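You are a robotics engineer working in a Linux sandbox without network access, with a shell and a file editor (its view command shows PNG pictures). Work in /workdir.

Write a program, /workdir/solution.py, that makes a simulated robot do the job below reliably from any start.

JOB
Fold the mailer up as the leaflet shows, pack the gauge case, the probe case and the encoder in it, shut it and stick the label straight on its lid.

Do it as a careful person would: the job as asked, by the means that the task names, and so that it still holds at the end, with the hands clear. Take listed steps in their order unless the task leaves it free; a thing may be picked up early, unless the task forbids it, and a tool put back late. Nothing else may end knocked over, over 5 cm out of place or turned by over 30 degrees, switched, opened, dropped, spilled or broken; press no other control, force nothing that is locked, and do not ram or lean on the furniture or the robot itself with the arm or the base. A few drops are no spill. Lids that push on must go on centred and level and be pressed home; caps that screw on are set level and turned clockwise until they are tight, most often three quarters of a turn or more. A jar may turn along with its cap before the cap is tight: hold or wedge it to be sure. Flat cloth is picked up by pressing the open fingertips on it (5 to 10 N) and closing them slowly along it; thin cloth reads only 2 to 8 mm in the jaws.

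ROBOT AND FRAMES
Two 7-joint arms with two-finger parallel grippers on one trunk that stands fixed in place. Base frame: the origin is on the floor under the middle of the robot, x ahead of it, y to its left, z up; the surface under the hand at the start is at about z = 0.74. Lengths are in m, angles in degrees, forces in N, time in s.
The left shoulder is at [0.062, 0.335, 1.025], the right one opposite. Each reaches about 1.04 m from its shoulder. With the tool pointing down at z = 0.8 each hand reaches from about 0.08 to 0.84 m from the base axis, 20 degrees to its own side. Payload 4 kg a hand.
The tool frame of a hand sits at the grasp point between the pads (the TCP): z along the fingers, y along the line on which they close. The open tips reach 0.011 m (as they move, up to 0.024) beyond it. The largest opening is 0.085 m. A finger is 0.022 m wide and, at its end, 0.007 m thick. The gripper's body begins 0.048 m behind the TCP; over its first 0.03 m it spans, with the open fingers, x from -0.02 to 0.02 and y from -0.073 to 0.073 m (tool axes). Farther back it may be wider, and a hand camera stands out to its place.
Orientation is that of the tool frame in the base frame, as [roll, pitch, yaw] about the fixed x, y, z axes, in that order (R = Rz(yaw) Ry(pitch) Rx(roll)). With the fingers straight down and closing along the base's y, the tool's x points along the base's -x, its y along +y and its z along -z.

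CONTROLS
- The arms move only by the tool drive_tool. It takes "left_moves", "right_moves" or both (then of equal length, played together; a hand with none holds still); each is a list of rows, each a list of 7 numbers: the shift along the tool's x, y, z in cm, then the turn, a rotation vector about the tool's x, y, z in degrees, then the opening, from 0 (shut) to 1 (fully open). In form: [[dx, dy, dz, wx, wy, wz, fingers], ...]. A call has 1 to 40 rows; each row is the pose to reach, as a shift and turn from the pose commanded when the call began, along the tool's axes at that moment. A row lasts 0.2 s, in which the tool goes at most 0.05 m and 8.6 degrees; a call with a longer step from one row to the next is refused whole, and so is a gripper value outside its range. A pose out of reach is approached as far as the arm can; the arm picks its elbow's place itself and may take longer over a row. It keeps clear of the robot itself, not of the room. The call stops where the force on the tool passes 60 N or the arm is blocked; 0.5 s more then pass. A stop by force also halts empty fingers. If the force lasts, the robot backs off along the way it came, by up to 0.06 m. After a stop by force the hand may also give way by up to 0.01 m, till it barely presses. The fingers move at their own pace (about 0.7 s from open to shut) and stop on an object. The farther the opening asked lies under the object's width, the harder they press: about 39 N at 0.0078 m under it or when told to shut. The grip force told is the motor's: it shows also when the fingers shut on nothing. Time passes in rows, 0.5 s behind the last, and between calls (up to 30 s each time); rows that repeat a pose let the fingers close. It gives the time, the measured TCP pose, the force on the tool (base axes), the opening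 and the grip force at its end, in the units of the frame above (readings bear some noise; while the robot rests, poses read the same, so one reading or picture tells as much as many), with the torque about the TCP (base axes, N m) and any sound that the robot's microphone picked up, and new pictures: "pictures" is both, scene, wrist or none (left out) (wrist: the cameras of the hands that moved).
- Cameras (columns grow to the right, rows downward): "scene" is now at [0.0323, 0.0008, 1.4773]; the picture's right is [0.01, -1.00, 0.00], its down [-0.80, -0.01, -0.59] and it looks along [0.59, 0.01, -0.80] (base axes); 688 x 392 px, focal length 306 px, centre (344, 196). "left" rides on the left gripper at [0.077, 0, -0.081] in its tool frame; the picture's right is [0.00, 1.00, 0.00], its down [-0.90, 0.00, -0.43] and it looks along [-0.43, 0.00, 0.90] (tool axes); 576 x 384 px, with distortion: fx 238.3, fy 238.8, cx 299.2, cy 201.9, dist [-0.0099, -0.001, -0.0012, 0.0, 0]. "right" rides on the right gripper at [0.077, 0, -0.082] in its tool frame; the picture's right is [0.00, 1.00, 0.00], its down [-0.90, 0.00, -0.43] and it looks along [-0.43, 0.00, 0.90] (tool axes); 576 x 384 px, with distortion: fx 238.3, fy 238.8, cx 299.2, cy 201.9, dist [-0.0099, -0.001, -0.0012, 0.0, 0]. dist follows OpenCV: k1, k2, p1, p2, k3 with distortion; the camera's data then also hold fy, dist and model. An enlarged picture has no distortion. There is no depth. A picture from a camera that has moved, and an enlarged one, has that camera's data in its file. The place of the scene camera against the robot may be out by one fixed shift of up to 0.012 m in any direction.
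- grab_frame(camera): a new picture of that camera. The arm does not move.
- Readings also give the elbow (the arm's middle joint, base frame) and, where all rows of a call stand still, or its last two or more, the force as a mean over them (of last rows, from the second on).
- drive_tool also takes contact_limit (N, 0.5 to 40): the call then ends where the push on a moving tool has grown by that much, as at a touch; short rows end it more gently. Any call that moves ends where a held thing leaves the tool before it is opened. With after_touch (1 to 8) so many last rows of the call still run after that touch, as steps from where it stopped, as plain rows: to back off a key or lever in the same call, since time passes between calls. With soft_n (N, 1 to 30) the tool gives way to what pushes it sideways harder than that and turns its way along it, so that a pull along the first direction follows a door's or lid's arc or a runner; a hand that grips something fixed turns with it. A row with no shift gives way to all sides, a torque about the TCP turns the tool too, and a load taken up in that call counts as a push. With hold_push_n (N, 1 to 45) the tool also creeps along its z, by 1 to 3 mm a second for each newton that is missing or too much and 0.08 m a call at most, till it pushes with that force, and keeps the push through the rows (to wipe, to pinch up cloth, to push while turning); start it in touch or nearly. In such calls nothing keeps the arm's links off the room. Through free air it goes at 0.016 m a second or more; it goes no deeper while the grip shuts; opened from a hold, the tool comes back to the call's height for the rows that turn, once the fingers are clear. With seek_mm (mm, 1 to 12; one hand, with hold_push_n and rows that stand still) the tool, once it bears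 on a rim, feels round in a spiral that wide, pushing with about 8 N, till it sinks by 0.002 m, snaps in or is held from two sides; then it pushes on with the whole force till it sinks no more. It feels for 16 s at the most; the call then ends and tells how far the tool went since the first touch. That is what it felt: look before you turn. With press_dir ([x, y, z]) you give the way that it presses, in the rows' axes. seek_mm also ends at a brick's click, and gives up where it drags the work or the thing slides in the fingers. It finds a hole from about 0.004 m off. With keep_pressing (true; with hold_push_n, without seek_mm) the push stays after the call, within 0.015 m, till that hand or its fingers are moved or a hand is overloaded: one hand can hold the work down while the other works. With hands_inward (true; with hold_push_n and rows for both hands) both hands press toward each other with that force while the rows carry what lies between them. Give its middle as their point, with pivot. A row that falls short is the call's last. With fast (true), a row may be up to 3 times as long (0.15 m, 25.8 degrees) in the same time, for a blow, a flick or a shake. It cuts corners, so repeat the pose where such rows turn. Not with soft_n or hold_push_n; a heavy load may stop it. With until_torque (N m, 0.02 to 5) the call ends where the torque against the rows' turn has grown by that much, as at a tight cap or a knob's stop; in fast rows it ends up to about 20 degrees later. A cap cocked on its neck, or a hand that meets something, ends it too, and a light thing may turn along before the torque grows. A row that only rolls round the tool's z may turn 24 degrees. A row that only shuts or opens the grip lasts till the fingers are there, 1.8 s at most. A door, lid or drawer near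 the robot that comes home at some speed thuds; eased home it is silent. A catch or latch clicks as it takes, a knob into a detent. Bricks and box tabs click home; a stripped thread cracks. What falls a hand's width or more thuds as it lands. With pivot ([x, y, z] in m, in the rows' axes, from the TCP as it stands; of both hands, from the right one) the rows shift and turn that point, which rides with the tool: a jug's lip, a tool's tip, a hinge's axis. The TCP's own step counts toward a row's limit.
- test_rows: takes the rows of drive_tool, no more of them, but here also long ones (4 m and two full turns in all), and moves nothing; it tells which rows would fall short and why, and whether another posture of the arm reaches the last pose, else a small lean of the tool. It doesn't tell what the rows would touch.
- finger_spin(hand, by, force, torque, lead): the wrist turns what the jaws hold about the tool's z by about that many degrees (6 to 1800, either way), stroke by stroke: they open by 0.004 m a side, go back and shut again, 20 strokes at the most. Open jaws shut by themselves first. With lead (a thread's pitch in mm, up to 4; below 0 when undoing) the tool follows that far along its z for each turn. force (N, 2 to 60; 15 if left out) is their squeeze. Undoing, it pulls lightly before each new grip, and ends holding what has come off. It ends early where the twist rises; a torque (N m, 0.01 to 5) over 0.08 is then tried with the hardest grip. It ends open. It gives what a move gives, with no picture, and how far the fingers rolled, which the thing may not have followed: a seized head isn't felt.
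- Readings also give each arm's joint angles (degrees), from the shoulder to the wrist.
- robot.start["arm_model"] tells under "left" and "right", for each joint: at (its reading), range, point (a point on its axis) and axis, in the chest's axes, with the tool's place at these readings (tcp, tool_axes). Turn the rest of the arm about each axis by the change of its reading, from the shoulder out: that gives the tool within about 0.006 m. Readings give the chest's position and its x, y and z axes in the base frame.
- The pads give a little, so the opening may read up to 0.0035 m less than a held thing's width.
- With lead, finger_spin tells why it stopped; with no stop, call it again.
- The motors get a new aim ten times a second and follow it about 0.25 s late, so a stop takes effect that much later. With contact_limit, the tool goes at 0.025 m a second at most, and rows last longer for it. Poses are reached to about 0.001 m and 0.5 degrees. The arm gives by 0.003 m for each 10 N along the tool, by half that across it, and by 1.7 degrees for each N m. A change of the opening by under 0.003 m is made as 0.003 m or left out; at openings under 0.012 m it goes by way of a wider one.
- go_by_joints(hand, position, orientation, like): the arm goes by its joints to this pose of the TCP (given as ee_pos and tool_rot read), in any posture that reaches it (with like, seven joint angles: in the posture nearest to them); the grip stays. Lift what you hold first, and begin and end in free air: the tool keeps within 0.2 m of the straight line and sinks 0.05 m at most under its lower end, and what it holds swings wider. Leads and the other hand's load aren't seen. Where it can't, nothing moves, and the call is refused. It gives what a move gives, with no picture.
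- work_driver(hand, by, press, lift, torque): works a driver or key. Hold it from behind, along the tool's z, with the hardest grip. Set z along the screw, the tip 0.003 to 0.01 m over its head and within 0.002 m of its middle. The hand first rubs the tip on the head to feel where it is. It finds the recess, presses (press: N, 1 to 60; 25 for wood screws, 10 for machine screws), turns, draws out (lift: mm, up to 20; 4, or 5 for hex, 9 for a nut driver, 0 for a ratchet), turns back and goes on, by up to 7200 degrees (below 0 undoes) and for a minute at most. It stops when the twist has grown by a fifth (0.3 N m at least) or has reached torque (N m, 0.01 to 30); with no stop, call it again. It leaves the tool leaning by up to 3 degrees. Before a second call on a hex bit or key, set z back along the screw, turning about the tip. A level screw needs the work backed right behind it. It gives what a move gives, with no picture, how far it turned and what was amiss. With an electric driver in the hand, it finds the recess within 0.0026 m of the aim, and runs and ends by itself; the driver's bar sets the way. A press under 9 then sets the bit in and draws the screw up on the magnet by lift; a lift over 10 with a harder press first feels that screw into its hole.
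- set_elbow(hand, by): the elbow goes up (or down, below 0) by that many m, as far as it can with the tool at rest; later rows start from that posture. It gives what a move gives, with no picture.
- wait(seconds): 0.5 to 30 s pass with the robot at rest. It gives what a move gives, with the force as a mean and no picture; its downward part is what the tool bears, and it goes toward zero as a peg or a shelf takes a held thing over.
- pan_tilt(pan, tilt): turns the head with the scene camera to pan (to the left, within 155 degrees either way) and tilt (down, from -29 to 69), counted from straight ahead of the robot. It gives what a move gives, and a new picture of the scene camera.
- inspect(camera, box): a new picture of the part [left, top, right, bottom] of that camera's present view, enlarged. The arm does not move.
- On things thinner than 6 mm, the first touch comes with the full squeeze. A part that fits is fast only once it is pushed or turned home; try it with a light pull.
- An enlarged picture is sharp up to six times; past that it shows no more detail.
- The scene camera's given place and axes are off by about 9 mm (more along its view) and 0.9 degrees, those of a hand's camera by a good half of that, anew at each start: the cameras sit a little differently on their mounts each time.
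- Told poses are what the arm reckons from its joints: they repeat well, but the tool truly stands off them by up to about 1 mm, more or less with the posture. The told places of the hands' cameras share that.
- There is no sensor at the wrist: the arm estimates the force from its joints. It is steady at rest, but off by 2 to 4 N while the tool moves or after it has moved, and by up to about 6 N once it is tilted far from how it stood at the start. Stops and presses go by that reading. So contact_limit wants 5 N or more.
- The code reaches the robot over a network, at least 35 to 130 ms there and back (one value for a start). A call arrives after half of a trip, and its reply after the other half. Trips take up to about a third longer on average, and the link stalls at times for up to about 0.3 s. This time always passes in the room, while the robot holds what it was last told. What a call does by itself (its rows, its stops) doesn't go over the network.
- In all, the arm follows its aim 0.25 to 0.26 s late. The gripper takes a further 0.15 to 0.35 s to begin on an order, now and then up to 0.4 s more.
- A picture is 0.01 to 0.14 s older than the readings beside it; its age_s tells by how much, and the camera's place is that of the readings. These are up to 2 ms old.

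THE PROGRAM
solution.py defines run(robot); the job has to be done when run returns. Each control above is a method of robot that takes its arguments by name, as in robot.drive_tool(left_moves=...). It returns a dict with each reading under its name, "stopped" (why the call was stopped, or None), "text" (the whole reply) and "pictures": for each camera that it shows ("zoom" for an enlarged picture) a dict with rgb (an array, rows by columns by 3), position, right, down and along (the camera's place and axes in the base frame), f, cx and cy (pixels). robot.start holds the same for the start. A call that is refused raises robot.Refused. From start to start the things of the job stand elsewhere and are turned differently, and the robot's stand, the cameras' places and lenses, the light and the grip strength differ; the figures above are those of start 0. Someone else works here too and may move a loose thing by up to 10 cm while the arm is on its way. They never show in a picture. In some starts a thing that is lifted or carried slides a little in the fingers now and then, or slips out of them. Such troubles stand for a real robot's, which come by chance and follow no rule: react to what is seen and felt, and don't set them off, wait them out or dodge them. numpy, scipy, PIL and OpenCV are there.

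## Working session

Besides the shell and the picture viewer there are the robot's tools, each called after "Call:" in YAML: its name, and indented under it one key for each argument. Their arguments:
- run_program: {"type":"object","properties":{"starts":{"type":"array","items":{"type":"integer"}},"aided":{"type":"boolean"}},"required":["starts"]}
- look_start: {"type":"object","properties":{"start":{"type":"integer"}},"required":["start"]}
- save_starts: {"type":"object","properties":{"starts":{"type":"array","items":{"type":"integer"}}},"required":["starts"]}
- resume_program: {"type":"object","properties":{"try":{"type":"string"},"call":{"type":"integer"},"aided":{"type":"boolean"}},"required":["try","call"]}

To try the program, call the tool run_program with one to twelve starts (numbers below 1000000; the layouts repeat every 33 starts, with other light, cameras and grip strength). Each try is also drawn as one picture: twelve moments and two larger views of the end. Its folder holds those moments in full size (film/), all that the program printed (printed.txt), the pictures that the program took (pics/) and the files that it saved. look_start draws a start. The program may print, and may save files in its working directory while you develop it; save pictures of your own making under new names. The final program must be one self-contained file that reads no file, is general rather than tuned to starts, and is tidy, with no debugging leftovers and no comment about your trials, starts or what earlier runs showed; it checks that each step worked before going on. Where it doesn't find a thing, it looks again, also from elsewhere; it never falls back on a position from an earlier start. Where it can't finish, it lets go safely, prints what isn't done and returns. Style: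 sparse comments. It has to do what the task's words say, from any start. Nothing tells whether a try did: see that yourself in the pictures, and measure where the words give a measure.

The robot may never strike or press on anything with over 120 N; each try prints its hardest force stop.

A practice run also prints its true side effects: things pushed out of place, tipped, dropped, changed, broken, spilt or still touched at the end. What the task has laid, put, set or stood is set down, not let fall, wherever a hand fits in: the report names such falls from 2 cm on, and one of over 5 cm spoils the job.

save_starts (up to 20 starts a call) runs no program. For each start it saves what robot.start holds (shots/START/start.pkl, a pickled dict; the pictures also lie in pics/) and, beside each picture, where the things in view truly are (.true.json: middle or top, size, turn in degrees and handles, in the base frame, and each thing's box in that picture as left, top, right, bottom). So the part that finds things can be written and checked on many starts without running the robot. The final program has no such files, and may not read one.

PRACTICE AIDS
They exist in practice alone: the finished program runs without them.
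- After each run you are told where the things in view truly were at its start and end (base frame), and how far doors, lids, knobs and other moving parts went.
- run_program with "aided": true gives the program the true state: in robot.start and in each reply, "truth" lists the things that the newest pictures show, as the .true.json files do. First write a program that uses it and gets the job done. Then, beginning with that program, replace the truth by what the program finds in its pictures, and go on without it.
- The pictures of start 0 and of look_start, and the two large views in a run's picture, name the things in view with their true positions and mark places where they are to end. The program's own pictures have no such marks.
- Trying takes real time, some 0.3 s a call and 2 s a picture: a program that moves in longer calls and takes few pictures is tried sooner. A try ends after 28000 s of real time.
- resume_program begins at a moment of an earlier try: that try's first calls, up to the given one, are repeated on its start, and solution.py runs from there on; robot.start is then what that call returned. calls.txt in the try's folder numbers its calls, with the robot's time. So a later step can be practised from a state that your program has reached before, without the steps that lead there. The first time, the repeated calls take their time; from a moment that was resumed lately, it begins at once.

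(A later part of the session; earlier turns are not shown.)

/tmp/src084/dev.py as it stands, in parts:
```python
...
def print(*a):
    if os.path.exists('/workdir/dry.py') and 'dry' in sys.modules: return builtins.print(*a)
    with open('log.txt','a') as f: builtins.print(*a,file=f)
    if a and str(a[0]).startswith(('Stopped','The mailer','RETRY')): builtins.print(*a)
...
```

Call:
resume_program:
  try: "097_start344"
  call: 324

```text
start 344: the program ran to its end; ended at 764 s after 0 calls; force stops 0; side effects: pk mailer is still touched; picture: runs/100_start344/film.png
truly, at the start (base frame, m): mailer middle [0.543, -0.089, 0.741], turned -104.0 degrees; gauge case middle [0.598, 0.266, 0.748], turned 98.0 degrees; mailer inside top [0.547, -0.09, 0.743], turned -104.0 degrees; probe case middle [0.492, 0.224, 0.748], turned 57.0 degrees; encoder middle [0.547, 0.369, 0.748], turned 132.0 degrees; label middle [0.632, -0.484, 0.815], turned -116.0 degrees; mailer right outer wall middle [0.509, -0.23, 0.741], turned to -0.0 degrees (shut 90.0, open 0.0); mailer right wall top middle [0.499, -0.27, 0.741], turned to 0.0 degrees (shut 90.0, open 0.0); mailer right front ear middle [0.411, -0.195, 0.741], turned to -0.0 degrees (shut 90.0, open 0.0); mailer right back ear middle [0.611, -0.244, 0.741], turned to 0.0 degrees (shut 90.0, open 0.0); mailer front wall middle [0.442, -0.064, 0.741], turned to 0.0 degrees (shut 90.0, open 0.0); mailer back wall middle [0.644, -0.113, 0.741], turned to -0.0 degrees (shut 90.0, open 0.0); mailer right inner wall middle [0.489, -0.309, 0.741], turned to 0.0 degrees (shut 90.0, open 0.0); mailer left inner wall middle [0.597, 0.132, 0.741], turned to 0.0 degrees (shut 90.0, open 0.0); mailer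 left front ear middle [0.476, 0.067, 0.741], turned to -0.0 degrees (shut 90.0, open 0.0); mailer left wall top middle [0.588, 0.093, 0.741], turned to 0.0 degrees (shut 90.0, open 0.0)
truly, at the end (base frame, m): mailer middle [0.484, 0.036, 0.741], turned -91.0 degrees; gauge case middle [0.658, 0.37, 0.748], turned 99.0 degrees; mailer inside top [0.488, 0.036, 0.743], turned -91.0 degrees; probe case middle [0.777, 0.385, 0.748], turned 57.0 degrees; encoder middle [0.556, 0.389, 0.748], turned 133.0 degrees; label middle [0.632, -0.484, 0.815], turned -116.0 degrees; mailer front wall middle [0.417, 0.038, 0.779], turned to 88.2 degrees (shut 90.0, open 0.0); mailer left front ear middle [0.449, 0.143, 0.779], turned to 88.6 degrees (shut 90.0, open 0.0); mailer back wall middle [0.55, 0.035, 0.779], turned to 91.0 degrees (shut 90.0, open 0.0); mailer left back ear middle [0.522, 0.144, 0.777], turned to 84.4 degrees (shut 90.0, open 0.0); mailer right lid wing middle [0.522, -0.061, 0.883], turned to 91.1 degrees (shut 90.0, open 0.0); mailer left outer wall middle [0.487, 0.182, 0.741], turned to 0.0 degrees (shut 90.0, open 0.0); mailer right inner wall middle [0.482, -0.065, 0.78], turned to 93.1 degrees (shut 90.0, open 0.0); mailer left lid wing middle [0.526, 0.132, 0.883], turned to 90.7 degrees (shut 90.0, open 0.0); mailer lid middle [0.552, 0.035, 0.881], turned to -3.6 degrees (shut 90.0, open 0.0); mailer right front ear middle [0.445, -0.068, 0.779], turned to 89.6 degrees (shut 90.0, open 0.0)
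truly, parts that move: mailer right outer wall turns from 90 (shut) to 0 (open) degrees: -0 at the start, -0 to 90.3 on the way, 89.7 at the end; mailer right wall top turns from 90 (shut) to 0 (open) degrees: 0 at the start, 0 to 89.1 on the way, 86.5 at the end; mailer right front ear turns from 90 (shut) to 0 (open) degrees: -0 at the start, -38.6 to 170.5 on the way, 89.6 at the end; mailer right back ear turns from 90 (shut) to 0 (open) degrees: 0 at the start, 0 to 0 on the way, 0 at the end; mailer front wall turns from 90 (shut) to 0 (open) degrees: 0 at the start, 0 to 88.2 on the way, 88.2 at the end; mailer back wall turns from 90 (shut) to 0 (open) degrees: -0 at the start, -0 to 92 on the way, 91 at the end; mailer right inner wall turns from 90 (shut) to 0 (open) degrees: 0 at the start, -0.1 to 123.9 on the way, 93.1 at the end; mailer left inner wall turns from 90 (shut) to 0 (open) degrees: 0 at the start, -0.1 to 0 on the way, -0.1 at the end
{'stopped': None, 'time': 764.4, 'left_ee_pos': [0.4777, 0.0699, 0.7677], 'left_wrist_force': [-4.6, 4.1, 56.8], 'left_joint angles': [27.8, 41.0, -12.9, 119.3, 95.2, 16.5, 51.4], 'right_ee_pos': [0.532, -0.143, 0.9552], 'right_wrist_force': [1.2, 2.6, -0.3], 'right_joint angles': [-19.6, 37.4, -20.6, 97.2, -45.5, 59.0, -60.0]}
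```

```bash
cd /workdir; cp /tmp/solution095.py solution.py; cat src/d_fold.py; sed -n 312,335p runs/097_start344/calls.txt | tr '\n' ';'; ls runs/097_start344/film
```

```text
class Folder:
    """The strokes that fold the mailer. One hand holds its bottom down while the other works."""

    # Holds: the hand, its place on the mailer, its axes and the height from which it comes.
    ON_BACK_WALL = 'left', (25, 100), lean(-22, 15, -X), 0.93
    IN_FRONT = 'right', (35, -34), lean(15, -18, -Y), 0.93
    AT_BACK = 'right', (45, 30), lean(20, -5, -Y), 0.87
    FROM_LEFT = 'left', (-35, -2), lean(-15, -4, -X), 0.90
    FROM_RIGHT = 'right', (35, -2), lean(15, -4, X), 0.90
    UNDER_TUCK = 'left', (-25, 0), lean(-5, -20, -Y), 0.96

    def __init__(self, rig, eyes):
        self.rig, self.eyes, self.held = rig, eyes, None

    @property
    def box(self):
        return self.eyes.box

    def hold(self, hold, folds=()):
        if hold is self.held:
            return
        rig, (hand, spot, axes, height) = self.rig, hold
        touch = 3 + np.abs(axes[2, :2]) @ [11, 4]
        for _ in range(3):
            self.release()
            box = self.box
            path = [box.tip((*spot, touch) - back * axes[:, 2], axes) for back in (100, 4, 0)]
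            rig.approach(hand, path, height)
            rig.go(hand, *path[1:])
            rig.press(hand, 28)
            rig.bearing[hand], self.held = 28, hold
            self.eyes.folds.update(folds)
            self.eyes.track()
            if self.box.near(box, 18, 6) and rig.force(hand)[2] > 18:
                return
            print('RETRY hold')  # dev
        raise Failed('the mailer could not be held down')

    def release(self, back=0.15):
        if self.held:
            rig, hand, self.held = self.rig, self.held[0], None
            rig.ease(hand, 0.005)
            rig.go(hand, shifted(rig.aimed[hand], -back * rig.aimed[hand][1][:, 2]))

    def step(self, name, folds, stroke, *arguments, or_else=()):
        """Do a stroke, and again if it didn't feel right or the creases don't stand at these angles after it."""
        STEP[0] = name  # dev
        for _ in range(3):
            felt = stroke(*arguments) is not False
            if self.eyes.track(*[folds, *or_else] if felt else []):
                return
            print('RETRY', name, felt)  # dev
        raise Failed(f'the {name} would not fold')

    def stroke(self, hand, *path, **options):
        """Follow a path; where it meets more resistance than a fold offers, go back along it and return False."""
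        rig, keys = self.rig, [self.rig.aimed[hand], *path]
        if not rig.go(hand, *path, step=0.01, contact_limit=32, **options):
            return True
        reached = np.argmin([np.linalg.norm(key[0] - rig.aimed[hand][0]) for key in keys])
        rig.go(hand, *keys[reached::-1], step=0.015)
        return False

    def holds_card(self, hand, layers=1):
        TRACE(self.rig, hand, f'gap {self.rig.gap(hand):.1f}') if not 1.5 < self.rig.gap(hand) < 5 * layers else 0  # dev
        return bool(1.5 < self.rig.gap(hand) < 5 * layers)

    def press_over(self, newtons, deepest):
        """Press a wall down with the left fingertips, harder if it isn't yet so low that it will spring back upright."""
        for more in (0, 10):
            self.rig.press('left', newtons + more, deepest)
            position, axes = self.rig.measured('left')
            print('  wall tip', round(self.box.local(position)[2] + TIP * axes[2, 2], 1), np.round(self.rig.force('left')))  # dev
            if self.box.local(position)[2] + TIP * axes[2, 2] < 27:
                break

    def pry_front_wall(self):
        rig, axes = self.rig, lean(0, 0, -Y)
        self.hold(self.ON_BACK_WALL)
        box = self.box
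        rig.approach('right', [box.tip((25, -165, 60), axes), box.tip((25, -60, 60), axes)])
        rig.go('right', box.tip((25, -160, 8), axes), box.tip((25, -160, -3), axes), step=0.02)
        arc = [wall(-1, a).at(68, 25) - (0, 11, 4.5 + 0.4 * max(0, a - 40)) for a in (0, 5, 10, 20, 30, 40, 50, 60)]
        arc += [wall(-1, a).behind(55, 25, axes) for a in (80, 90)]
        rig.go('right', box.tip(arc[0], axes), step=0.006)
        rig.go('right', *(box.tip(p, axes) for p in arc[1:]), step=0.008)
        rig.go('right', box.tip((25, -150, 50), axes), box.tip((25, -150, 95), axes))

    def crack_back_crease(self):
        """With the back wall held down, swing the bottom up by the front wall."""
        self.hold(self.ON_BACK_WALL)
        rig, box = self.rig, self.box

        def pinch(swing, slope, gap=0.0, out=50, aside=0):
            hinge = np.array([25, 66.4 - 132.8 * cos(swing), 1.5 + 132.8 * sin(swing)])
            along, across = np.array([0, -cos(slope), sin(slope)]), np.array([0, sin(slope), cos(slope)])
            return box.tip(hinge + out * along + aside * across, aim(-along, -X), gap)

        take = [pinch(0, 65, 70, 110, -12), pinch(0, 65, 70, 48, -12), pinch(0, 65, 30, 48, 0), pinch(0, 65)]
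        up = [pinch(swing, 65 + swing / 2) for swing in range(10, 81, 10)]
        rig.approach('right', take + up, 0.88)
        rig.go('right', *take[1:], dwell=4, step=0.02)
        if not self.holds_card('right'):
            rig.go('right', take[1], take[0])
            return False
        rig.go('right', *up, step=0.015)
        rig.go('right', *up[-2:2:-1], step=0.015)
        self.release(0.05)
        rig.go('left', rig.chain['left'].within_reach(shifted(rig.aimed['left'], np.array([0, 0.20, 0.12]))))
        rig.go('right', *up[2::-1], pinch(0, 55), step=0.015)
        rig.go('right', pinch(0, 55, 50), pinch(0, 55, 50), pinch(0, 55, 50, 110))
        rig.go('right', rig.chain['right'].within_reach(shifted(rig.aimed['right'], np.array([0, -0.20, 0.08]))))

    def fold_back_wall(self):
        """Carry the lid up by its wing, slide down its back and press the wall over."""
        rig = self.rig
        self.hold(self.IN_FRONT, {'rocked': 0, 'back': 27})
        box, axes = self.box, turn(Z, 30) @ lean(-50, 0, Y)

        def carry(wall_fold, lid_fold=0, aside=0):
            panel = lid(lid_fold, 1, wall_fold)
            return box.tip(panel.at(104, -160 - aside, -12) + 22 * axes[:, 2], axes)

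        def behind(panel, out, side, x, y):
            return box.tip(panel.behind(out, side, lean(x, y, Y)), lean(x, y, Y))

        up = [shifted(carry(14, 0, 45), 0.04 * Z), carry(14, 0, 40), carry(14), *(carry(a) for a in range(20, 101, 10))]
        down = [behind(wall(1, 102), *key)
                for key in ((160, -125, -42, 8), (130, -90, -32, 12), (95, -60, -22, 15), (60, -35, -12, 16))]
        over = [behind(wall(1, a), 58, -35, -12, 20) for a in (115, 130, 145, 160)]
        out = [behind(lid(-25, 1, 112), 30, -60, -22, 15), behind(lid(-22, 1, 106), 70, -100, -35, 10),
               carry(98, -22), carry(80, -30), carry(80, -30, 45)]
        rig.approach('left', up + down + over + out)
        rig.go('left', *up[1:], step=0.02)
        rig.go('left', *down, *over, step=0.015)
        self.press_over(40, 0.028)
        rig.go('left', *over[::-1], *out, step=0.015)
        self.release(0.09)

    def fold_front_wall(self):
        rig = self.rig
        self.hold(self.AT_BACK)
        box, axes = self.box, lean(0, -15, -Y)

        def under(fold, away=0):
            return box.tip(wall(-1, fold).at(75, -30, -1.5) + axes @ (11 + away, 0, 20), axes)

        def behind(fold):
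            tool = lean(np.interp(fold, [75, 120], [0, -20]), np.interp(fold, [75, 120], [-15, 0]), -Y)
            return box.tip(wall(-1, fold).behind(np.interp(fold, [75, 125, 160], [55, 62, 52]), -30, tool), tool)

        up = [shifted(under(30, 20), 0.06 * Z), under(30, 20), *(under(a) for a in range(30, 71, 10))]
        over = [behind(a) for a in range(85, 161, 15)]
        rig.approach('left', up + over)
        rig.go('left', *up[1:], *over, step=0.015)
        rig.go('left', shifted(over[-1], 0.01 * rig.downward('left')), step=0.005)
        self.press_over(24, 0.012)
        rig.go('left', *over[::-1], box.tip((-30, -105, 60), axes), box.tip((-30, -115, 110), axes), step=0.02)

    def fold_ear(self, end, side):
        """Sweep an ear round until it lies against the inside of its wall."""
        rig, box, hand = self.rig, self.box, HAND[side]

        def behind(fold, flex=0):
            x, y = (15, 0) if end < 0 else (np.interp(fold, [15, 80], [50, 15]), np.interp(fold, [0, 60], [0, -10]))
            tool = lean(side * x, y, -Y)
            return box.tip(ear(end, side, 85 - flex, fold).behind(48, np.interp(fold, [0, 90], [30, 13]), tool), tool)

        if end < 0:
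            entry = [shifted(behind(-58), 0.085 * Z), behind(-58), behind(-40)]
        else:
            entry = [box.tip((side * x, 128, z), lean(side * tilt, 0, -Y))
                     for x, z, tilt in ((195, 90, 40), (185, 40, 44), (140, 32, 50))]
        sweep = [behind(fold, np.interp(fold, [90, 170], [0, 4])) for fold in range(-25, 171, 15)]
        back = [behind(fold) for fold in range(150, 69, -20)]
        rig.approach(hand, entry + sweep + back, 0.87)
        rig.go(hand, *entry[1:], step=0.02)
        rig.go(hand, *sweep, step=0.015, dwell=1)
        rig.go(hand, *back, shifted(back[-1], box.axes @ (0.03 * side, 0, 0.095)))

    def nudge_walls(self, side):
        """A crease stops short of its rest on the side it comes from, so let both walls come from inside."""
        rig, box, hand = self.rig, self.box, HAND[side]
        axes = lean(side * 15, 0, -Y)
        front = [box.tip(point, axes)
                 for point in ((side * 60, -105, 110), (side * 60, -105, 55), wall(-1, 99, side).behind(56, 60, axes))]
        rig.approach(hand, front, 0.87)
        rig.go(hand, *front[1:], *front[1::-1], step=0.02)
        axes = lean(side * 45, -5, -Y)

        def behind(wall_fold, lid_fold, aside=0):
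            return box.tip(lid(lid_fold, side, wall_fold).at(152, 97 + aside, -12) + 22 * axes[:, 2], axes)

        back = [behind(60, -32, 90), behind(60, -32), behind(75, -30), behind(90, -25), behind(90, -5), behind(90, 14)]
        rig.approach(hand, back, 0.90)
        rig.go(hand, *back[1:], step=0.02)
        rig.go(hand, behind(90, 0), behind(82, -8), behind(82, -8, 110), step=0.012)

    def pry_side(self, side):
        """Lift the edge of a side flap off the table by friction, so far that it stays up."""
        rig, box, hand = self.rig, self.box, HAND[side]
        axes = lean(0, 0, side * X)
        entry = [(272, 60), (272, 8), (271, -1)]
        arc = [(190 + 65 * cos(a), 65 * sin(a) - 1 - 0.3 * max(0, a - 35)) for a in (0, 5, 10, 20, 30, 40, 50, 60)]
        path = [box.tip((side * (x + 11), 0, z), axes) for x, z in (*entry, *arc, (205, 52), (265, 45), (275, 90))]
        rig.approach(hand, path, 0.87)
        rig.go(hand, *path[1:3], step=0.02)
        rig.go(hand, path[3], step=0.006)
        rig.go(hand, *path[4:-2], step=0.008)
        rig.go(hand, *path[-2:])

    def roll_side(self, side):
        """Raise a side flap and roll it over the ears between the jaws."""
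        rig, box, hand = self.rig, self.box, HAND[side]

        def leading(x, z, gap=0.0, tilt=42):
            """The pose with the inner fingertip at this X and Z."""
            middle = side * (x + gap / 2 * cos(tilt)), 0, z - gap / 2 * sin(tilt)
            return box.tip(middle, lean(side * tilt, 0, -Y), gap)

        def astride(tilt, depth, slack=0.0):
            """The pose with the fingertips on both legs of the fold, this far below its ridge."""
            middle = side * (105 - depth * sin(tilt)), 0, 78 - depth * cos(tilt)
            return box.tip(middle, lean(side * tilt, 0, -Y), 9.5 + slack + 2 * depth * sin(tilt) / cos(tilt))

        up = [leading(*key) for key in (
            (275, 90, 0, 18), (275, 12, 0, 18), (240, 13, 0, 31), (215, 22, 0, 38), (203, 32, 0, 41), (192, 51), (178, 68),
            (160, 81, 20), (140, 90, 40), (122, 94, 40), (106, 94.5, 40), (92, 88, 40), (84, 78, 38))]
        over = [astride(*key) for key in (
            (36, 22), (29, 28), (22, 37), (15, 49), (10, 61), (6, 61), (3, 59), (0, 57, 4.5), (0, 66, 4.5))]
        rig.approach(hand, up + over, 0.87)
        rig.go(hand, up[1])
        if not (self.stroke(hand, *up[2:]) and self.stroke(hand, *over, dwell=1)):
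            return False
        self.latch(side)
        rig.go(hand, shifted(rig.aimed[hand], 0.12 * Z))

    def latch(self, side):
        """Pinch the rolled wall together, so that its tabs stand over their slots, and press its ridge with the palm.

        Rocking the hand under that load lets the card creep between the pads. A last press lays the ridge flat.
        """
        rig, hand, clicks = self.rig, HAND[side], self.rig.clicks
        for tilt in (0, -3, 3):
            astride = self.box.tip((side * 105, 0, 5), lean(side * tilt, 0, -Y), 14)
            rig.go(hand, astride, step=0.005)
            rig.press(hand, 25, 0.012)
            rig.go(hand, astride, step=0.005)
            rig.grip(hand, 6 / 85, 3)
            for newtons in (28, 38, 44, 50):
                rig.press(hand, newtons, 0.012)
                position, axes, opening = rig.aimed[hand]
                rig.go(hand, *((position, axes @ turn(Y, rock), opening) for rock in (5, -5, 5, -5, 0)), swing=4)
                if rig.clicks >= clicks + 2:
                    break
            print('  latch', tilt, rig.clicks - clicks, tipnow(rig, self.box, hand), rig.gap(hand), np.round(rig.force(hand)))  # dev
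            rig.ease(hand)
            rig.grip(hand, 14 / 85, 3)
            if rig.clicks > clicks:
                rig.press(hand, 38, 0.024)
                print('  seat', tipnow(rig, self.box, hand), np.round(rig.force(hand)))  # dev
                rig.ease(hand)
                return rig.grip(hand, 0.25, 3)
        raise Failed(f'the {hand} wall did not click into its slots')

    def bend_wing(self, side):
        """Take a wing by its top edge and turn it forward."""
        rig, box, hand = self.rig, self.box, HAND[side]

        def pinch(fold, gap=0.0, height=82):
            wing = lid(0, side, 89).beside(97, fold)
            slope = wing.side + 0.2 * wing.out
            return box.tip(wing.at(42, 82) + (height - 82) * slope, aim(-slope, wing.out), gap)

        take = [pinch(0, 60, 135), pinch(0, 60), pinch(0)]
        bend = [pinch(fold) for fold in range(15, 106, 15)]
        out = [pinch(80), pinch(58), pinch(58, 40), pinch(58, 40, 135)]
        rig.approach(hand, take + bend + out, 0.98)
        rig.go(hand, *take[1:], dwell=5)
        if not self.holds_card(hand):
            rig.go(hand, take[1], take[0])
            return False
        rig.go(hand, *bend)
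        rig.go(hand, *out[:3], dwell=3)
        rig.go(hand, out[3])

    def crease_wing(self, side):
        """Pinch a wing flat on the lid, so that it springs back square."""
        rig, box, hand = self.rig, self.box, HAND[side]
        axes, crease = lean(side * 50, 0, side * X), lid(0, side, 89).beside(97, 0)

        def jaws(out, lead, trail=-10.0, height=62):
            """The pose with the pads this far in front of the lid."""
            return box.tip(crease.at(out, height, (lead + trail) / 2), axes, lead - trail)

        entry = [jaws(72, 34, height=150), jaws(70, 34, height=70)]
        sweep = [jaws(40, 34), jaws(24, 42), jaws(6, 44), jaws(-10, 40), jaws(-22, 30), jaws(-27, 14, -5), jaws(-27, 2, 2)]
        out = [jaws(-26, 26, -6), jaws(0, 40, -6, 75), jaws(70, 40, -6, 125)]
        rig.approach(hand, entry + sweep + out, 0.96)
        rig.go(hand, entry[1])
        if not self.stroke(hand, *sweep[:-1]):
            return False
        rig.go(hand, sweep[-1], dwell=5)
        pinched = self.holds_card(hand, 2)
        rig.go(hand, *out, step=0.015)
        return pinched

    def bend_tuck(self):
        """Take the tuck flap by its edge and bend it forward."""
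        rig, box = self.rig, self.box

        def pinch(slant, aside, lid_fold, fold, gap=0.0, back=0):
            flap = lid(lid_fold, 1, 89).next(129.8, fold)
            slope = unit(flap.out + slant * X)
            return box.tip(flap.at(38, aside) + back * slope, aim(-slope, X), gap)

        keys = [(0, 0, 70, 70), (0, 0, 70), (0, 0), *((-fold / 6, fold) for fold in range(10, 101, 10)),
                (-10, 75), (-3, 55), (-3, 55, 50), (-3, 55, 50, 70)]
        path = rig.chain['right'].easiest([pinch(*hold, *key) for key in keys] for hold in ((0.8, 30), (1.3, 52), (2, 66)))
        take, bend, out = path[:3], path[3:-4], path[-4:]
        rig.approach('right', path, 1.05)
        rig.go('right', *take[1:], dwell=5)
        if not self.holds_card('right'):
            rig.go('right', take[1], take[0])
            return False
        rig.go('right', *bend, step=0.015)
        rig.go('right', *out[:3], step=0.015, dwell=3)
        rig.go('right', out[3])

    def jaws(self, front, back):
        """The pose with the fingertips at these two points, one before the other."""
        across = unit(back - front)
        return self.box.tip((front + back) / 2, aim(np.cross(across, X), X), np.linalg.norm(back - front))

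    def on_tuck(self, lid_fold, fold, out, gap):
        front = lid(lid_fold, 1, 89).next(129.8, fold).at(out, 0, -1.5)
        return self.jaws(front, front + gap * Y)

    def crease_tuck(self):
        rig = self.rig
        curl = [self.on_tuck(*key) for key in ((-2, 50, 48, 75), (8, 63, 48, 75), (12, 80, 48, 72), (10, 100, 47, 58),
                                               (6, 120, 45, 44), (2, 145, 42, 27))]
        entry = shifted(curl[0], 0.025 * Z)
        out = [self.on_tuck(0, 120, 45, 55), self.on_tuck(0, 90, 45, 60), shifted(self.on_tuck(0, 90, 45, 60), 0.04 * Z)]
        rig.approach('right', [entry, *curl, *out], 1.02)
        if not self.stroke('right', *curl):
            return False
        rig.go('right', *out, step=0.015)

    def shut_lid(self):
        """Curl the tuck flap between the jaws, steer it in behind the front wall and press the lid down."""
        rig = self.rig

        def astride(lid_fold, fold, out):
            top = lid(lid_fold, 1, 89)
            return self.jaws(top.next(129.8, fold).at(out, 0, -1.5), top.at(129.8 - out, 0, -1.5))

        def on_lid(lid_fold, gap, slope, deeper=0):
            back = lid(lid_fold, 1, 89).at(88, 0, deeper - 1.5)
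            return self.jaws(back - gap * np.array([0, cos(slope), sin(slope)]), back)

        curl = [shifted(self.on_tuck(0, 80, 46, 70), 0.03 * Z), *(self.on_tuck(*key) for key in (
            (0, 80, 46, 70), (2, 98, 46, 56), (4, 112, 45, 45), (10, 122, 44, 40)))]
        carry = [astride(a, 122, 42) for a in (28, 38, 48, 58, 66)]
        press = [on_lid(*key) for key in ((68, 62, 25), (74, 72, 15), (82, 75, 8), (90, 75, 0), (90, 75, 0, 5), (90, 75, 0, 10))]
        rig.approach('right', curl + carry + press, 1.02)
        if not self.stroke('right', *curl[1:], *carry, *press):
            return False
        rig.go('right', press[-3], shifted(press[-3], 0.02 * Z), step=0.005)
        rig.go('right', shifted(press[-3], 0.15 * Z))

    def press_lid(self, angle):
        rig, axes = self.rig, lean(-22, 0, -X)
        path = [self.box.tip(lid(fold).behind(100, 0, axes), axes) for fold in np.linspace(angle - 25, 90, 6)]
        rig.approach('left', path, 0.98)
        if self.stroke('left', *path):
            rig.press('left', 15, 0.012)
            rig.go('left', path[0])

    def fold_tray(self):
        self.step('front wall', {'front': 38}, self.pry_front_wall)
        self.step('back wall', {'rocked': 21, 'back': 21}, self.crack_back_crease, or_else=[{'back': 23}])
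        self.step('back wall', {'back': 82, 'lid': -29, 'left back ear': -39, 'right back ear': -39}, self.fold_back_wall)
        self.step('front wall', {'front': 85, 'left front ear': -37, 'right front ear': -37}, self.fold_front_wall)
        for side, name in HAND.items():
            self.hold(self.FROM_LEFT if side > 0 else self.AT_BACK)
            self.step(name + ' front ear', {name + ' front ear': 88, 'front': 81}, self.fold_ear, -1, side)
            self.step(name + ' back ear', {name + ' back ear': 88, 'back': 76 - 6 * side}, self.fold_ear, 1, side)
        self.step('lid', {'front': 87, 'back': 86, 'lid': -1}, self.nudge_walls, 1)
        for side, name in reversed(HAND.items()):
            self.hold(self.FROM_LEFT if side > 0 else self.FROM_RIGHT)
            self.step(name + ' side', {name + ' inner': 27}, self.pry_side, side)
            rolled = {name + ' outer': 90, name + ' ridge': 90, name + ' inner': 90, 'front': 90, 'back': 89}
            self.step(name + ' side', {**rolled, name + ' front ear': 90, name + ' back ear': 90}, self.roll_side, side)

    def fold_lid(self):
        for side, name in HAND.items():
            self.hold(self.UNDER_TUCK if side > 0 else self.FROM_RIGHT)
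            self.step(name + ' wing', {name + ' wing': 53}, self.bend_wing, side)
            self.step(name + ' wing', {name + ' wing': 93, 'lid': -3}, self.crease_wing, side)
        self.step('tuck flap', {'tuck': 49}, self.bend_tuck)
        self.step('tuck flap', {'tuck': 73}, self.crease_tuck)
        self.release()

    def shut(self):
        self.step('lid', {'lid': 90, 'tuck': 90, 'back': 90, 'left wing': 90, 'right wing': 90}, self.shut_lid)
        self.rig.stand_clear('right')
        for _ in range(3):
            angle = self.eyes.lid_angle()
            print('  lid angle', angle, SHARES)  # dev
            if angle == 90:
                return
            self.press_lid(angle)
        raise Failed('the lid does not stay shut')
312 738.8 s drive_tool;313 739.8 s drive_tool;314 739.8 s inspect;315 742.5 s drive_tool;316 751.3 s go_by_joints;317 752.9 s drive_tool;318 754.0 s drive_tool;319 758.6 s drive_tool;320 760.4 s drive_tool;321 761.8 s drive_tool;322 763.0 s drive_tool;323 763.7 s drive_tool;324 763.8 s inspect;325 767.2 s drive_tool;326 775.4 s go_by_joints;327 777.3 s drive_tool;328 779.6 s drive_tool;329 784.4 s drive_tool;330 786.8 s drive_tool;331 787.9 s drive_tool;332 788.0 s inspect;333 791.0 s drive_tool;334 798.3 s go_by_joints;335 801.0 s drive_tool;00_0s.png
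01_38s.png
02_83s.png
03_108s.png
04_168s.png
05_238s.png
06_337s.png
07_474s.png
08_660s.png
09_791s.png
10_938s.png
11_1054s.png
```

```bash
cd /workdir; sed -n 95,330p src/b_arm.py
```

```text
        self.robot = robot
        self.state = dict(robot.start)
        self.chain = {hand: Chain(robot.start, hand) for hand in HAND.values()}
        self.aimed = {hand: (*self.measured(hand), min(1.0, self.gap(hand) / 85)) for hand in HAND.values()}
        self.bearing, self.obstacles = {}, None
        self.clicks = 0

    def measured(self, hand):
        angles = self.state[hand + '_tool_rot']
        return np.array(self.state[hand + '_ee_pos']), Rotation.from_euler('xyz', angles, degrees=True).as_matrix()

    def force(self, hand):
        return np.array(self.state[hand + '_wrist_force'])

    def gap(self, hand):
        return 1000 * self.state[hand + '_finger_gap']

    def free_hands(self):
        return [hand for hand in HAND.values() if hand not in self.bearing]

    def call(self, control, **arguments):
        reply = getattr(self.robot, control)(**arguments)
        self.state.update(reply)
        self.clicks += str(reply.get('heard')).count('click')
        if reply.get('heard'): TRACE(self, 'sound', reply['heard'])  # dev
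        ELBOW(self, control)  # dev
        return reply

    def resync(self, hand):
        self.aimed[hand] = (*self.measured(hand), self.aimed[hand][2])

    def recover(self, moved):
        """A stop leaves both hands aimed where they stand, so one that bore down has to press again."""
        for hand in HAND.values():
            self.resync(hand)
        for hand in set(self.bearing) - set(moved):
            self.press(hand, self.bearing[hand])

    def move(self, paths, step=0.03, swing=8.0, dwell=0, **options):
        """Play {hand: poses} together; returns why the motion was stopped, or None."""
        rows = {hand: [self.aimed[hand]] for hand in paths}
        for keys in zip(*paths.values()):
            count = max(rows_needed(rows[hand][-1], key, step, swing) for hand, key in zip(paths, keys))
            for hand, key in zip(paths, keys):
                rows[hand] += between(rows[hand][-1], key, count)
        rows = {hand: poses[1:] + poses[-1:] * dwell for hand, poses in rows.items()}
        while any(rows.values()):
            for hand, poses in rows.items():
                p0, R0, _ = self.aimed[hand]
                options[hand + '_moves'] = [
                    [*(100 * R0.T @ (p - p0)).tolist(), *Rotation.from_matrix(R0.T @ R).as_rotvec(degrees=True).tolist(),
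                     float(np.clip(grip, 0, 1))] for p, R, grip in poses[:40]]
            stopped = self.call('drive_tool', **options)['stopped']
            slipped = stopped and 'left the tool' in stopped and re.search(r'row (\d+)', stopped)
            done = max(1, int(slipped.group(1))) if slipped else 40
            for hand, poses in rows.items():
                self.aimed[hand], rows[hand] = poses[:done][-1], poses[done:]
            if stopped:
                TRACE(self, hand, stopped, self.aimed[hand])  # dev
                self.recover(paths)
            if stopped and not slipped:
                return stopped
            for hand, poses in rows.items():
                if poses and rows_needed(self.aimed[hand], poses[0], 0.049, 8.5) > 1:
                    return 'fell short'
        return None

    def go(self, hand, *path, **options):
        return self.move({hand: path}, **options)

    def grip(self, hand, opening, dwell=1):
        self.go(hand, shifted(self.aimed[hand], grip=opening), dwell=dwell)

    def raised(self, hand, pose, height):
        return self.chain[hand].within_reach(shifted(pose, max(0, height - pose[0][2]) * Z))

    def from_rest(self, hand, path, height):
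        """A path with the way to it from the resting place, over this height."""
        top = self.raised(hand, path[0], height)
        return [self.chain[hand].resting(top), top, *path]

    def balls(self, route):
        """The middles and radii of the hand's balls, all along a route."""
        for position, axes, opening in densify(route, 0.02):
            fingers = [(0, side * (42 * opening + out), z, 18) for side in HAND for out, z in ((0, 8), (8, -20))]
            balls = np.array(self.BODY + fingers) / 1000
            yield position + balls[:, :3] @ axes.T, balls[:, 3]

    def passes(self, route):
        """Whether the hand keeps off the obstacles on a route, or at least comes no nearer than at its ends."""
        if self.obstacles is None:
            return True
        gaps = [(self.obstacles.query(middles)[0] - radii).min() for middles, radii in self.balls(route)]
        return min(gaps) > min(0.012, gaps[0] - 0.002, gaps[-1] - 0.002)

    def leftmost(self, route):
        return max((middles[:, 1] + radii).max() for middles, radii in self.balls(route))

    def effort(self, hand, route):
        """The worst strain on a route from where the hand stands, and the posture at its end."""
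        worst, q = self.chain[hand].track(np.radians([self.state[hand + '_joint angles']]), [self.aimed[hand], *route])
        return worst[0], q[0]

    def approach(self, hand, path, height=0.93, slack=0.5):
        """Bring the hand from above to the first pose of a path, in a posture that suits all of it."""
        chain, now = self.chain[hand], self.aimed[hand]
        least, _ = chain.best(path)
        if least > 30:
            raise Failed(f'the {hand} arm cannot reach its work')
        for height in height + np.array([0, 0.06, 0.12, 0.18]):
            up, top = self.raised(hand, now, height), self.raised(hand, path[0], height)
            for route in self.routes(up, top):
                if self.passes(route) and self.effort(hand, [*route, *path])[0] < least + slack:
                    TRACE(self, hand, 'direct %.1f %.2f' % (least, height))  # dev
                    return self.travel(hand, *route, path[0])
            if self.passes([up, chain.resting(up)]) and self.passes([chain.resting(top), top]):
                break
        path = self.from_rest(hand, path, height)
        cost, q = chain.best(path)
        TRACE(self, hand, 'by joints %.1f %.1f %.2f' % (least, cost, height))  # dev
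        if cost > 30:
            raise Failed(f'the {hand} arm cannot reach its work')
        self.make_room(hand, up, q)
        self.take_posture(hand, q)
        self.travel(hand, *path[:3])

    def make_room(self, hand, up, q):
        """Rise, and go to a place from which the joints can swing into this posture clear of the mailer and the wall."""
        chain = self.chain[hand]

        def risk(route):
            strain, start = self.effort(hand, route)
            positions, axes, joints, _ = chain.forward(np.linspace(start, q, 12))
            swing = [(*pose, up[2]) for pose in zip(positions, axes)]
            beyond = max(self.leftmost(swing) - 0.50, joints[:, 3, 1].max() - 0.43, 0)
            return not self.passes(route + swing), max(strain, 1) + 100 * beyond

        rests = [chain.resting((up[0], turn(Z, yaw) @ up[1], up[2])) for yaw in (0, -40, 40, -80, 80)]
        routes = [[up, shifted(rest, -inward * chain.side * Y)] for inward in (0, 0.05) for rest in rests]
        self.travel(hand, *min(routes, key=risk))

    def take_posture(self, hand, q, halvings=3):
        position, axes = (part[0] for part in self.chain[hand].forward(q[None])[:2])
        try:
            self.call('go_by_joints', hand=hand, position=position.tolist(), like=np.degrees(q).tolist(),
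                      orientation=Rotation.from_matrix(axes).as_euler('xyz', degrees=True).tolist())
        except self.robot.Refused:
            TRACE(self, hand, f'refused {np.round(self.state[hand + "_joint angles"])} {np.round(np.degrees(q))}')  # dev
            if not halvings:
                raise Failed(f'the {hand} arm cannot change its posture')
            self.take_posture(hand, (q + np.radians(self.state[hand + '_joint angles'])) / 2, halvings - 1)
            self.take_posture(hand, q, halvings - 1)
        self.resync(hand)

    @staticmethod
    def routes(up, top):
        """Ways from one raised pose to another, with the wrist turning either way round."""
        yield [up, top]
        twist = wrap(heading(top[1][:, 0]) - heading(up[1][:, 0]))
        twist -= 360 * np.sign(twist)
        if abs(twist) < 280:
            tilt = Rotation.from_matrix(top[1].T @ turn(Z, twist) @ up[1]).as_rotvec()
            yield [up, *((up[0] + (top[0] - up[0]) * t,
                          turn(Z, twist * (t - 1)) @ top[1] @ Rotation.from_rotvec(tilt * (1 - t)).as_matrix(), top[2])
                         for t in (0.25, 0.5, 0.75)), top]

    def travel(self, hand, *path):
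        """Move through free air, and make sure that the hand got there."""
        for tolerance in (0.003, 0.006, 0.006):
            stopped = self.go(hand, *path, step=0.045)
            misses = [np.linalg.norm(self.measured(hand)[0] - pose[0]) for pose in path]
            if not stopped and misses[-1] < tolerance:
                return
            TRACE(self, hand, 'travel missed', path[-1])  # dev
            if stopped and 'blocked' not in stopped:
                break
            self.resync(hand)
            self.draw_elbow_in(hand)
            path = path[np.argmin(misses) if stopped else -1:]
        raise Failed(f'the {hand} arm did not get through ({stopped})')

    def draw_elbow_in(self, hand='left'):
        """Keep the left elbow away from the room's wall."""
        if self.state[hand + '_elbow'][1] > 0.39:
            self.call('set_elbow', hand=hand, by=0.2)

    def stand_clear(self, *hands):
        """Take hands up and aside, out of the scene camera's view."""
        for hand in hands or self.free_hands():
            now, place = self.aimed[hand], np.array([0.42, 0.36 * self.chain[hand].side, 1.10])
            if np.linalg.norm(now[0] - place) > 0.01:
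                yaws = wrap(heading(now[1][:, 0]) + np.array([0, -30, 30, -60, 60, -90, 90]))
                poses = [(place, lean(0, 0, turn(Z, yaw) @ X), now[2]) for yaw in yaws if abs(yaw) < 118]
                easiest = min(poses, key=lambda pose: round(self.effort(hand, [self.raised(hand, now, 0.95), pose])[0]))
                self.approach(hand, [easiest], 0.95, slack=2)
                self.draw_elbow_in(hand)

    def downward(self, hand):
        """The way to drive a hand for a plumb push. The slant makes up for the way the arm gives."""
        return 0.27 * unit((self.chain[hand].shoulder - self.aimed[hand][0]) * [1, 1, 0]) - Z

    def press(self, hand, newtons, deepest=0.028):
        """Bear down from where the hand touches; returns the shift that it took."""
        slant, depth = self.downward(hand), 0
        more = min((newtons - max(0, self.force(hand)[2])) / 2200, deepest)
        while more > 0.001 and not self.go(hand, shifted(self.aimed[hand], more * slant), step=0.005):
            depth += more
            more = min((newtons - self.force(hand)[2]) / 1800, deepest - depth)
        return depth * slant

    def ease(self, hand, lift=0.0):
        """Take the pressure off a hand."""
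        self.bearing.pop(hand, None)
        self.go(hand, (self.measured(hand)[0] + lift * Z, *self.aimed[hand][1:]), step=0.01)
```

```bash
cd /workdir; cat > /tmp/durs.py <<'E'
import sys
def rd(d):
    L=[l.split() for l in open(f'/workdir/runs/{d}/calls.txt') if l[0].isdigit()]
    out=[];t0=0
    for l in L:
        t=float(l[1]); out.append((int(l[0]),l[3],round(t-t0,1),t)); t0=t
    return out
if __name__=='__main__':
    d,a,b=sys.argv[1],int(sys.argv[2]),int(sys.argv[3])
    print(' '.join({'drive_tool':f'{x}','go_by_joints':f'J{x}','inspect':f'\n[{n}]','grab_frame':'g'}.get(k,k) for n,k,x,t in rd(d) if a<=n<=b))
E
python3 /tmp/durs.py 097_start344 95 460; echo; echo ------; python3 /tmp/durs.py 098_start344 95 340
```

```text
1.3 1.0 0.8 0.7 0.8 2.5 1.9 2.8 3.2 
[104] 
[105] 4.1 1.6 1.1 1.0 0.7 
[111] 7.0 1.4 1.1 4.0 2.3 
[117] 3.5 J5.3 2.9 2.6 3.8 2.1 1.2 1.0 2.3 2.3 1.9 1.9 
[130] 3.2 J5.6 2.6 1.5 1.2 0.7 
[137] 3.8 J6.7 2.6 5.0 5.1 1.0 1.0 0.9 6.6 0.9 1.2 
[149] 1.9 2.3 1.1 1.0 
[154] 3.5 J7.6 3.0 4.9 1.2 1.0 0.7 3.2 
[163] 3.3 J10.8 2.2 2.5 3.8 3.1 
[170] 2.6 J2.0 2.9 1.8 4.6 2.5 
[177] 1.4 1.7 1.9 J10.8 1.9 1.6 1.2 0.7 
[186] 2.9 1.8 3.7 2.4 
[191] 2.7 J8.9 2.3 1.8 4.5 2.6 
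[198] 2.2 2.5 2.8 J2.0 2.4 4.3 4.4 
[206] 2.5 J9.5 2.2 1.3 1.2 3.6 1.5 
[214] 3.4 J13.4 2.7 1.1 9.2 4.0 1.2 0.8 1.1 1.0 0.7 0.8 1.2 1.7 1.2 0.7 3.2 1.0 0.7 3.2 1.1 1.6 1.4 0.9 1.2 1.7 1.5 
[242] 1.2 1.7 2.5 J13.3 2.5 1.6 1.1 0.8 
[251] 2.5 1.4 1.1 3.6 1.7 
[257] 3.8 J11.1 2.7 1.3 9.1 4.7 1.2 0.7 1.0 1.1 0.7 1.2 1.7 1.2 0.8 3.1 1.0 1.8 1.3 1.0 1.1 2.2 1.4 
[281] 4.1 J8.7 1.8 2.1 3.4 2.7 1.0 
[289] 3.5 J16.2 1.6 1.1 4.7 1.7 3.1 
[297] 1.2 2.3 1.7 J11.7 3.3 2.3 1.3 0.8 
[306] 3.6 J11.4 1.9 2.2 3.4 2.8 1.0 
[314] 2.7 J8.8 1.6 1.1 4.6 1.8 1.4 1.2 0.7 
[324] 3.4 J8.2 1.9 2.3 4.8 2.4 1.1 
[332] 3.0 J7.3 2.7 5.4 1.8 
[338] 1.5 1.7 3.4 3.1 
[343] 
[344] 
[345] 3.7 2.5 2.0 4.3 g 
[351] 4.5 3.4 1.7 1.2 3.9 3.8 
[358] 
[359] 
[360] 
[361] 3.6 J2.6 3.0 2.4 2.1 4.2 g 
[369] 4.6 2.9 1.6 1.1 4.0 3.7 
[376] 
[377] 
[378] 
[379] 2.7 J2.6 2.3 2.6 2.1 4.9 g 
[387] 4.4 2.3 1.7 1.2 3.7 3.8 
[394] 
[395] 2.3 J14.4 3.4 9.7 1.8 2.3 
[402] 3.5 5.9 g 
[406] 
[407] 3.4 g 
[410] 6.9 3.7 3.7 2.4 4.9 
[416] 4.6 3.0 1.7 g 
[421] 1.6 3.0 0.7 0.8 1.7 0.8 0.8 1.7 0.8 0.7 1.8 0.8 0.7 2.2 0.7 0.8 1.8 1.9 1.7 2.2 0.8 0.7 1.8 0.8 0.7 2.0 0.7 0.8 1.8 0.7 0.8 1.2 4.1 3.0 
[456] 3.2 g 
[459] 3.1

------
1.3 1.0 0.7 0.8 0.8 2.5 1.8 2.8 3.0 
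[104] 
[105] 4.6 1.7 1.2 0.9 0.8 
[111] 7.0 1.4 1.1 4.0 1.6 
[117] 4.5 J5.3 3.5 2.6 3.7 2.4 1.2 0.9 2.2 2.4 2.6 1.9 
[130] 3.3 J5.5 2.6 1.6 1.2 0.7 
[137] 4.0 J6.0 2.7 5.0 5.1 1.0 1.0 0.9 0.8 6.7 1.0 1.1 
[150] 1.9 1.6 1.1 1.0 
[155] 2.8 J7.5 3.2 4.9 1.2 1.0 0.7 3.2 
[164] 3.7 J13.9 2.2 1.9 3.7 2.4 
[171] 2.2 1.8 5.3 3.1 
[176] 1.5 1.5 4.2 1.6 1.2 0.7 
[183] 2.2 1.8 3.7 3.1 
[188] 2.9 J9.2 2.1 1.8 4.7 2.4 
[195] 2.1 2.5 3.3 J2.1 3.1 5.1 4.3 
[203] 2.6 J8.7 2.1 1.4 1.1 3.6 1.6 
[211] 2.9 J13.5 2.1 1.3 9.1 4.0 1.2 0.8 0.9 1.0 0.7 1.2 1.7 1.2 0.8 3.1 1.0 0.8 3.1 1.2 1.8 1.3 0.8 1.1 1.6 1.3 
[238] 1.2 1.6 2.6 J14.3 2.6 1.5 1.2 0.9 
[247] 2.7 J14.3 2.3 1.4 1.1 3.6 2.3 
[255] 3.0 J9.2 2.1 1.2 9.1 3.5 2.0 1.1 0.8 1.6 1.1 0.8 1.1 1.0 0.8 1.1 1.8 1.2 0.7 3.2 0.9 1.8 1.4 0.9 1.2 2.2 1.3 
[283] 4.4 J8.7 1.8 2.1 3.4 2.7 1.0 
[291] 3.6 J12.3 1.5 1.3 4.6 1.8 2.3 
[299] 1.2 1.7 1.8 J12.3 3.3 1.6 1.2 0.7 
[308] 4.0 J13.6 1.7 2.2 3.4 2.9 0.9 
[316] 2.7 J9.6 1.6 1.1 4.6 1.8 2.5 
[324] 3.0 2.4 4.6 2.8 1.2 
[330] 3.4 J7.3 2.7 5.4 1.7 
[336] 1.5 2.3 3.5 3.1
```

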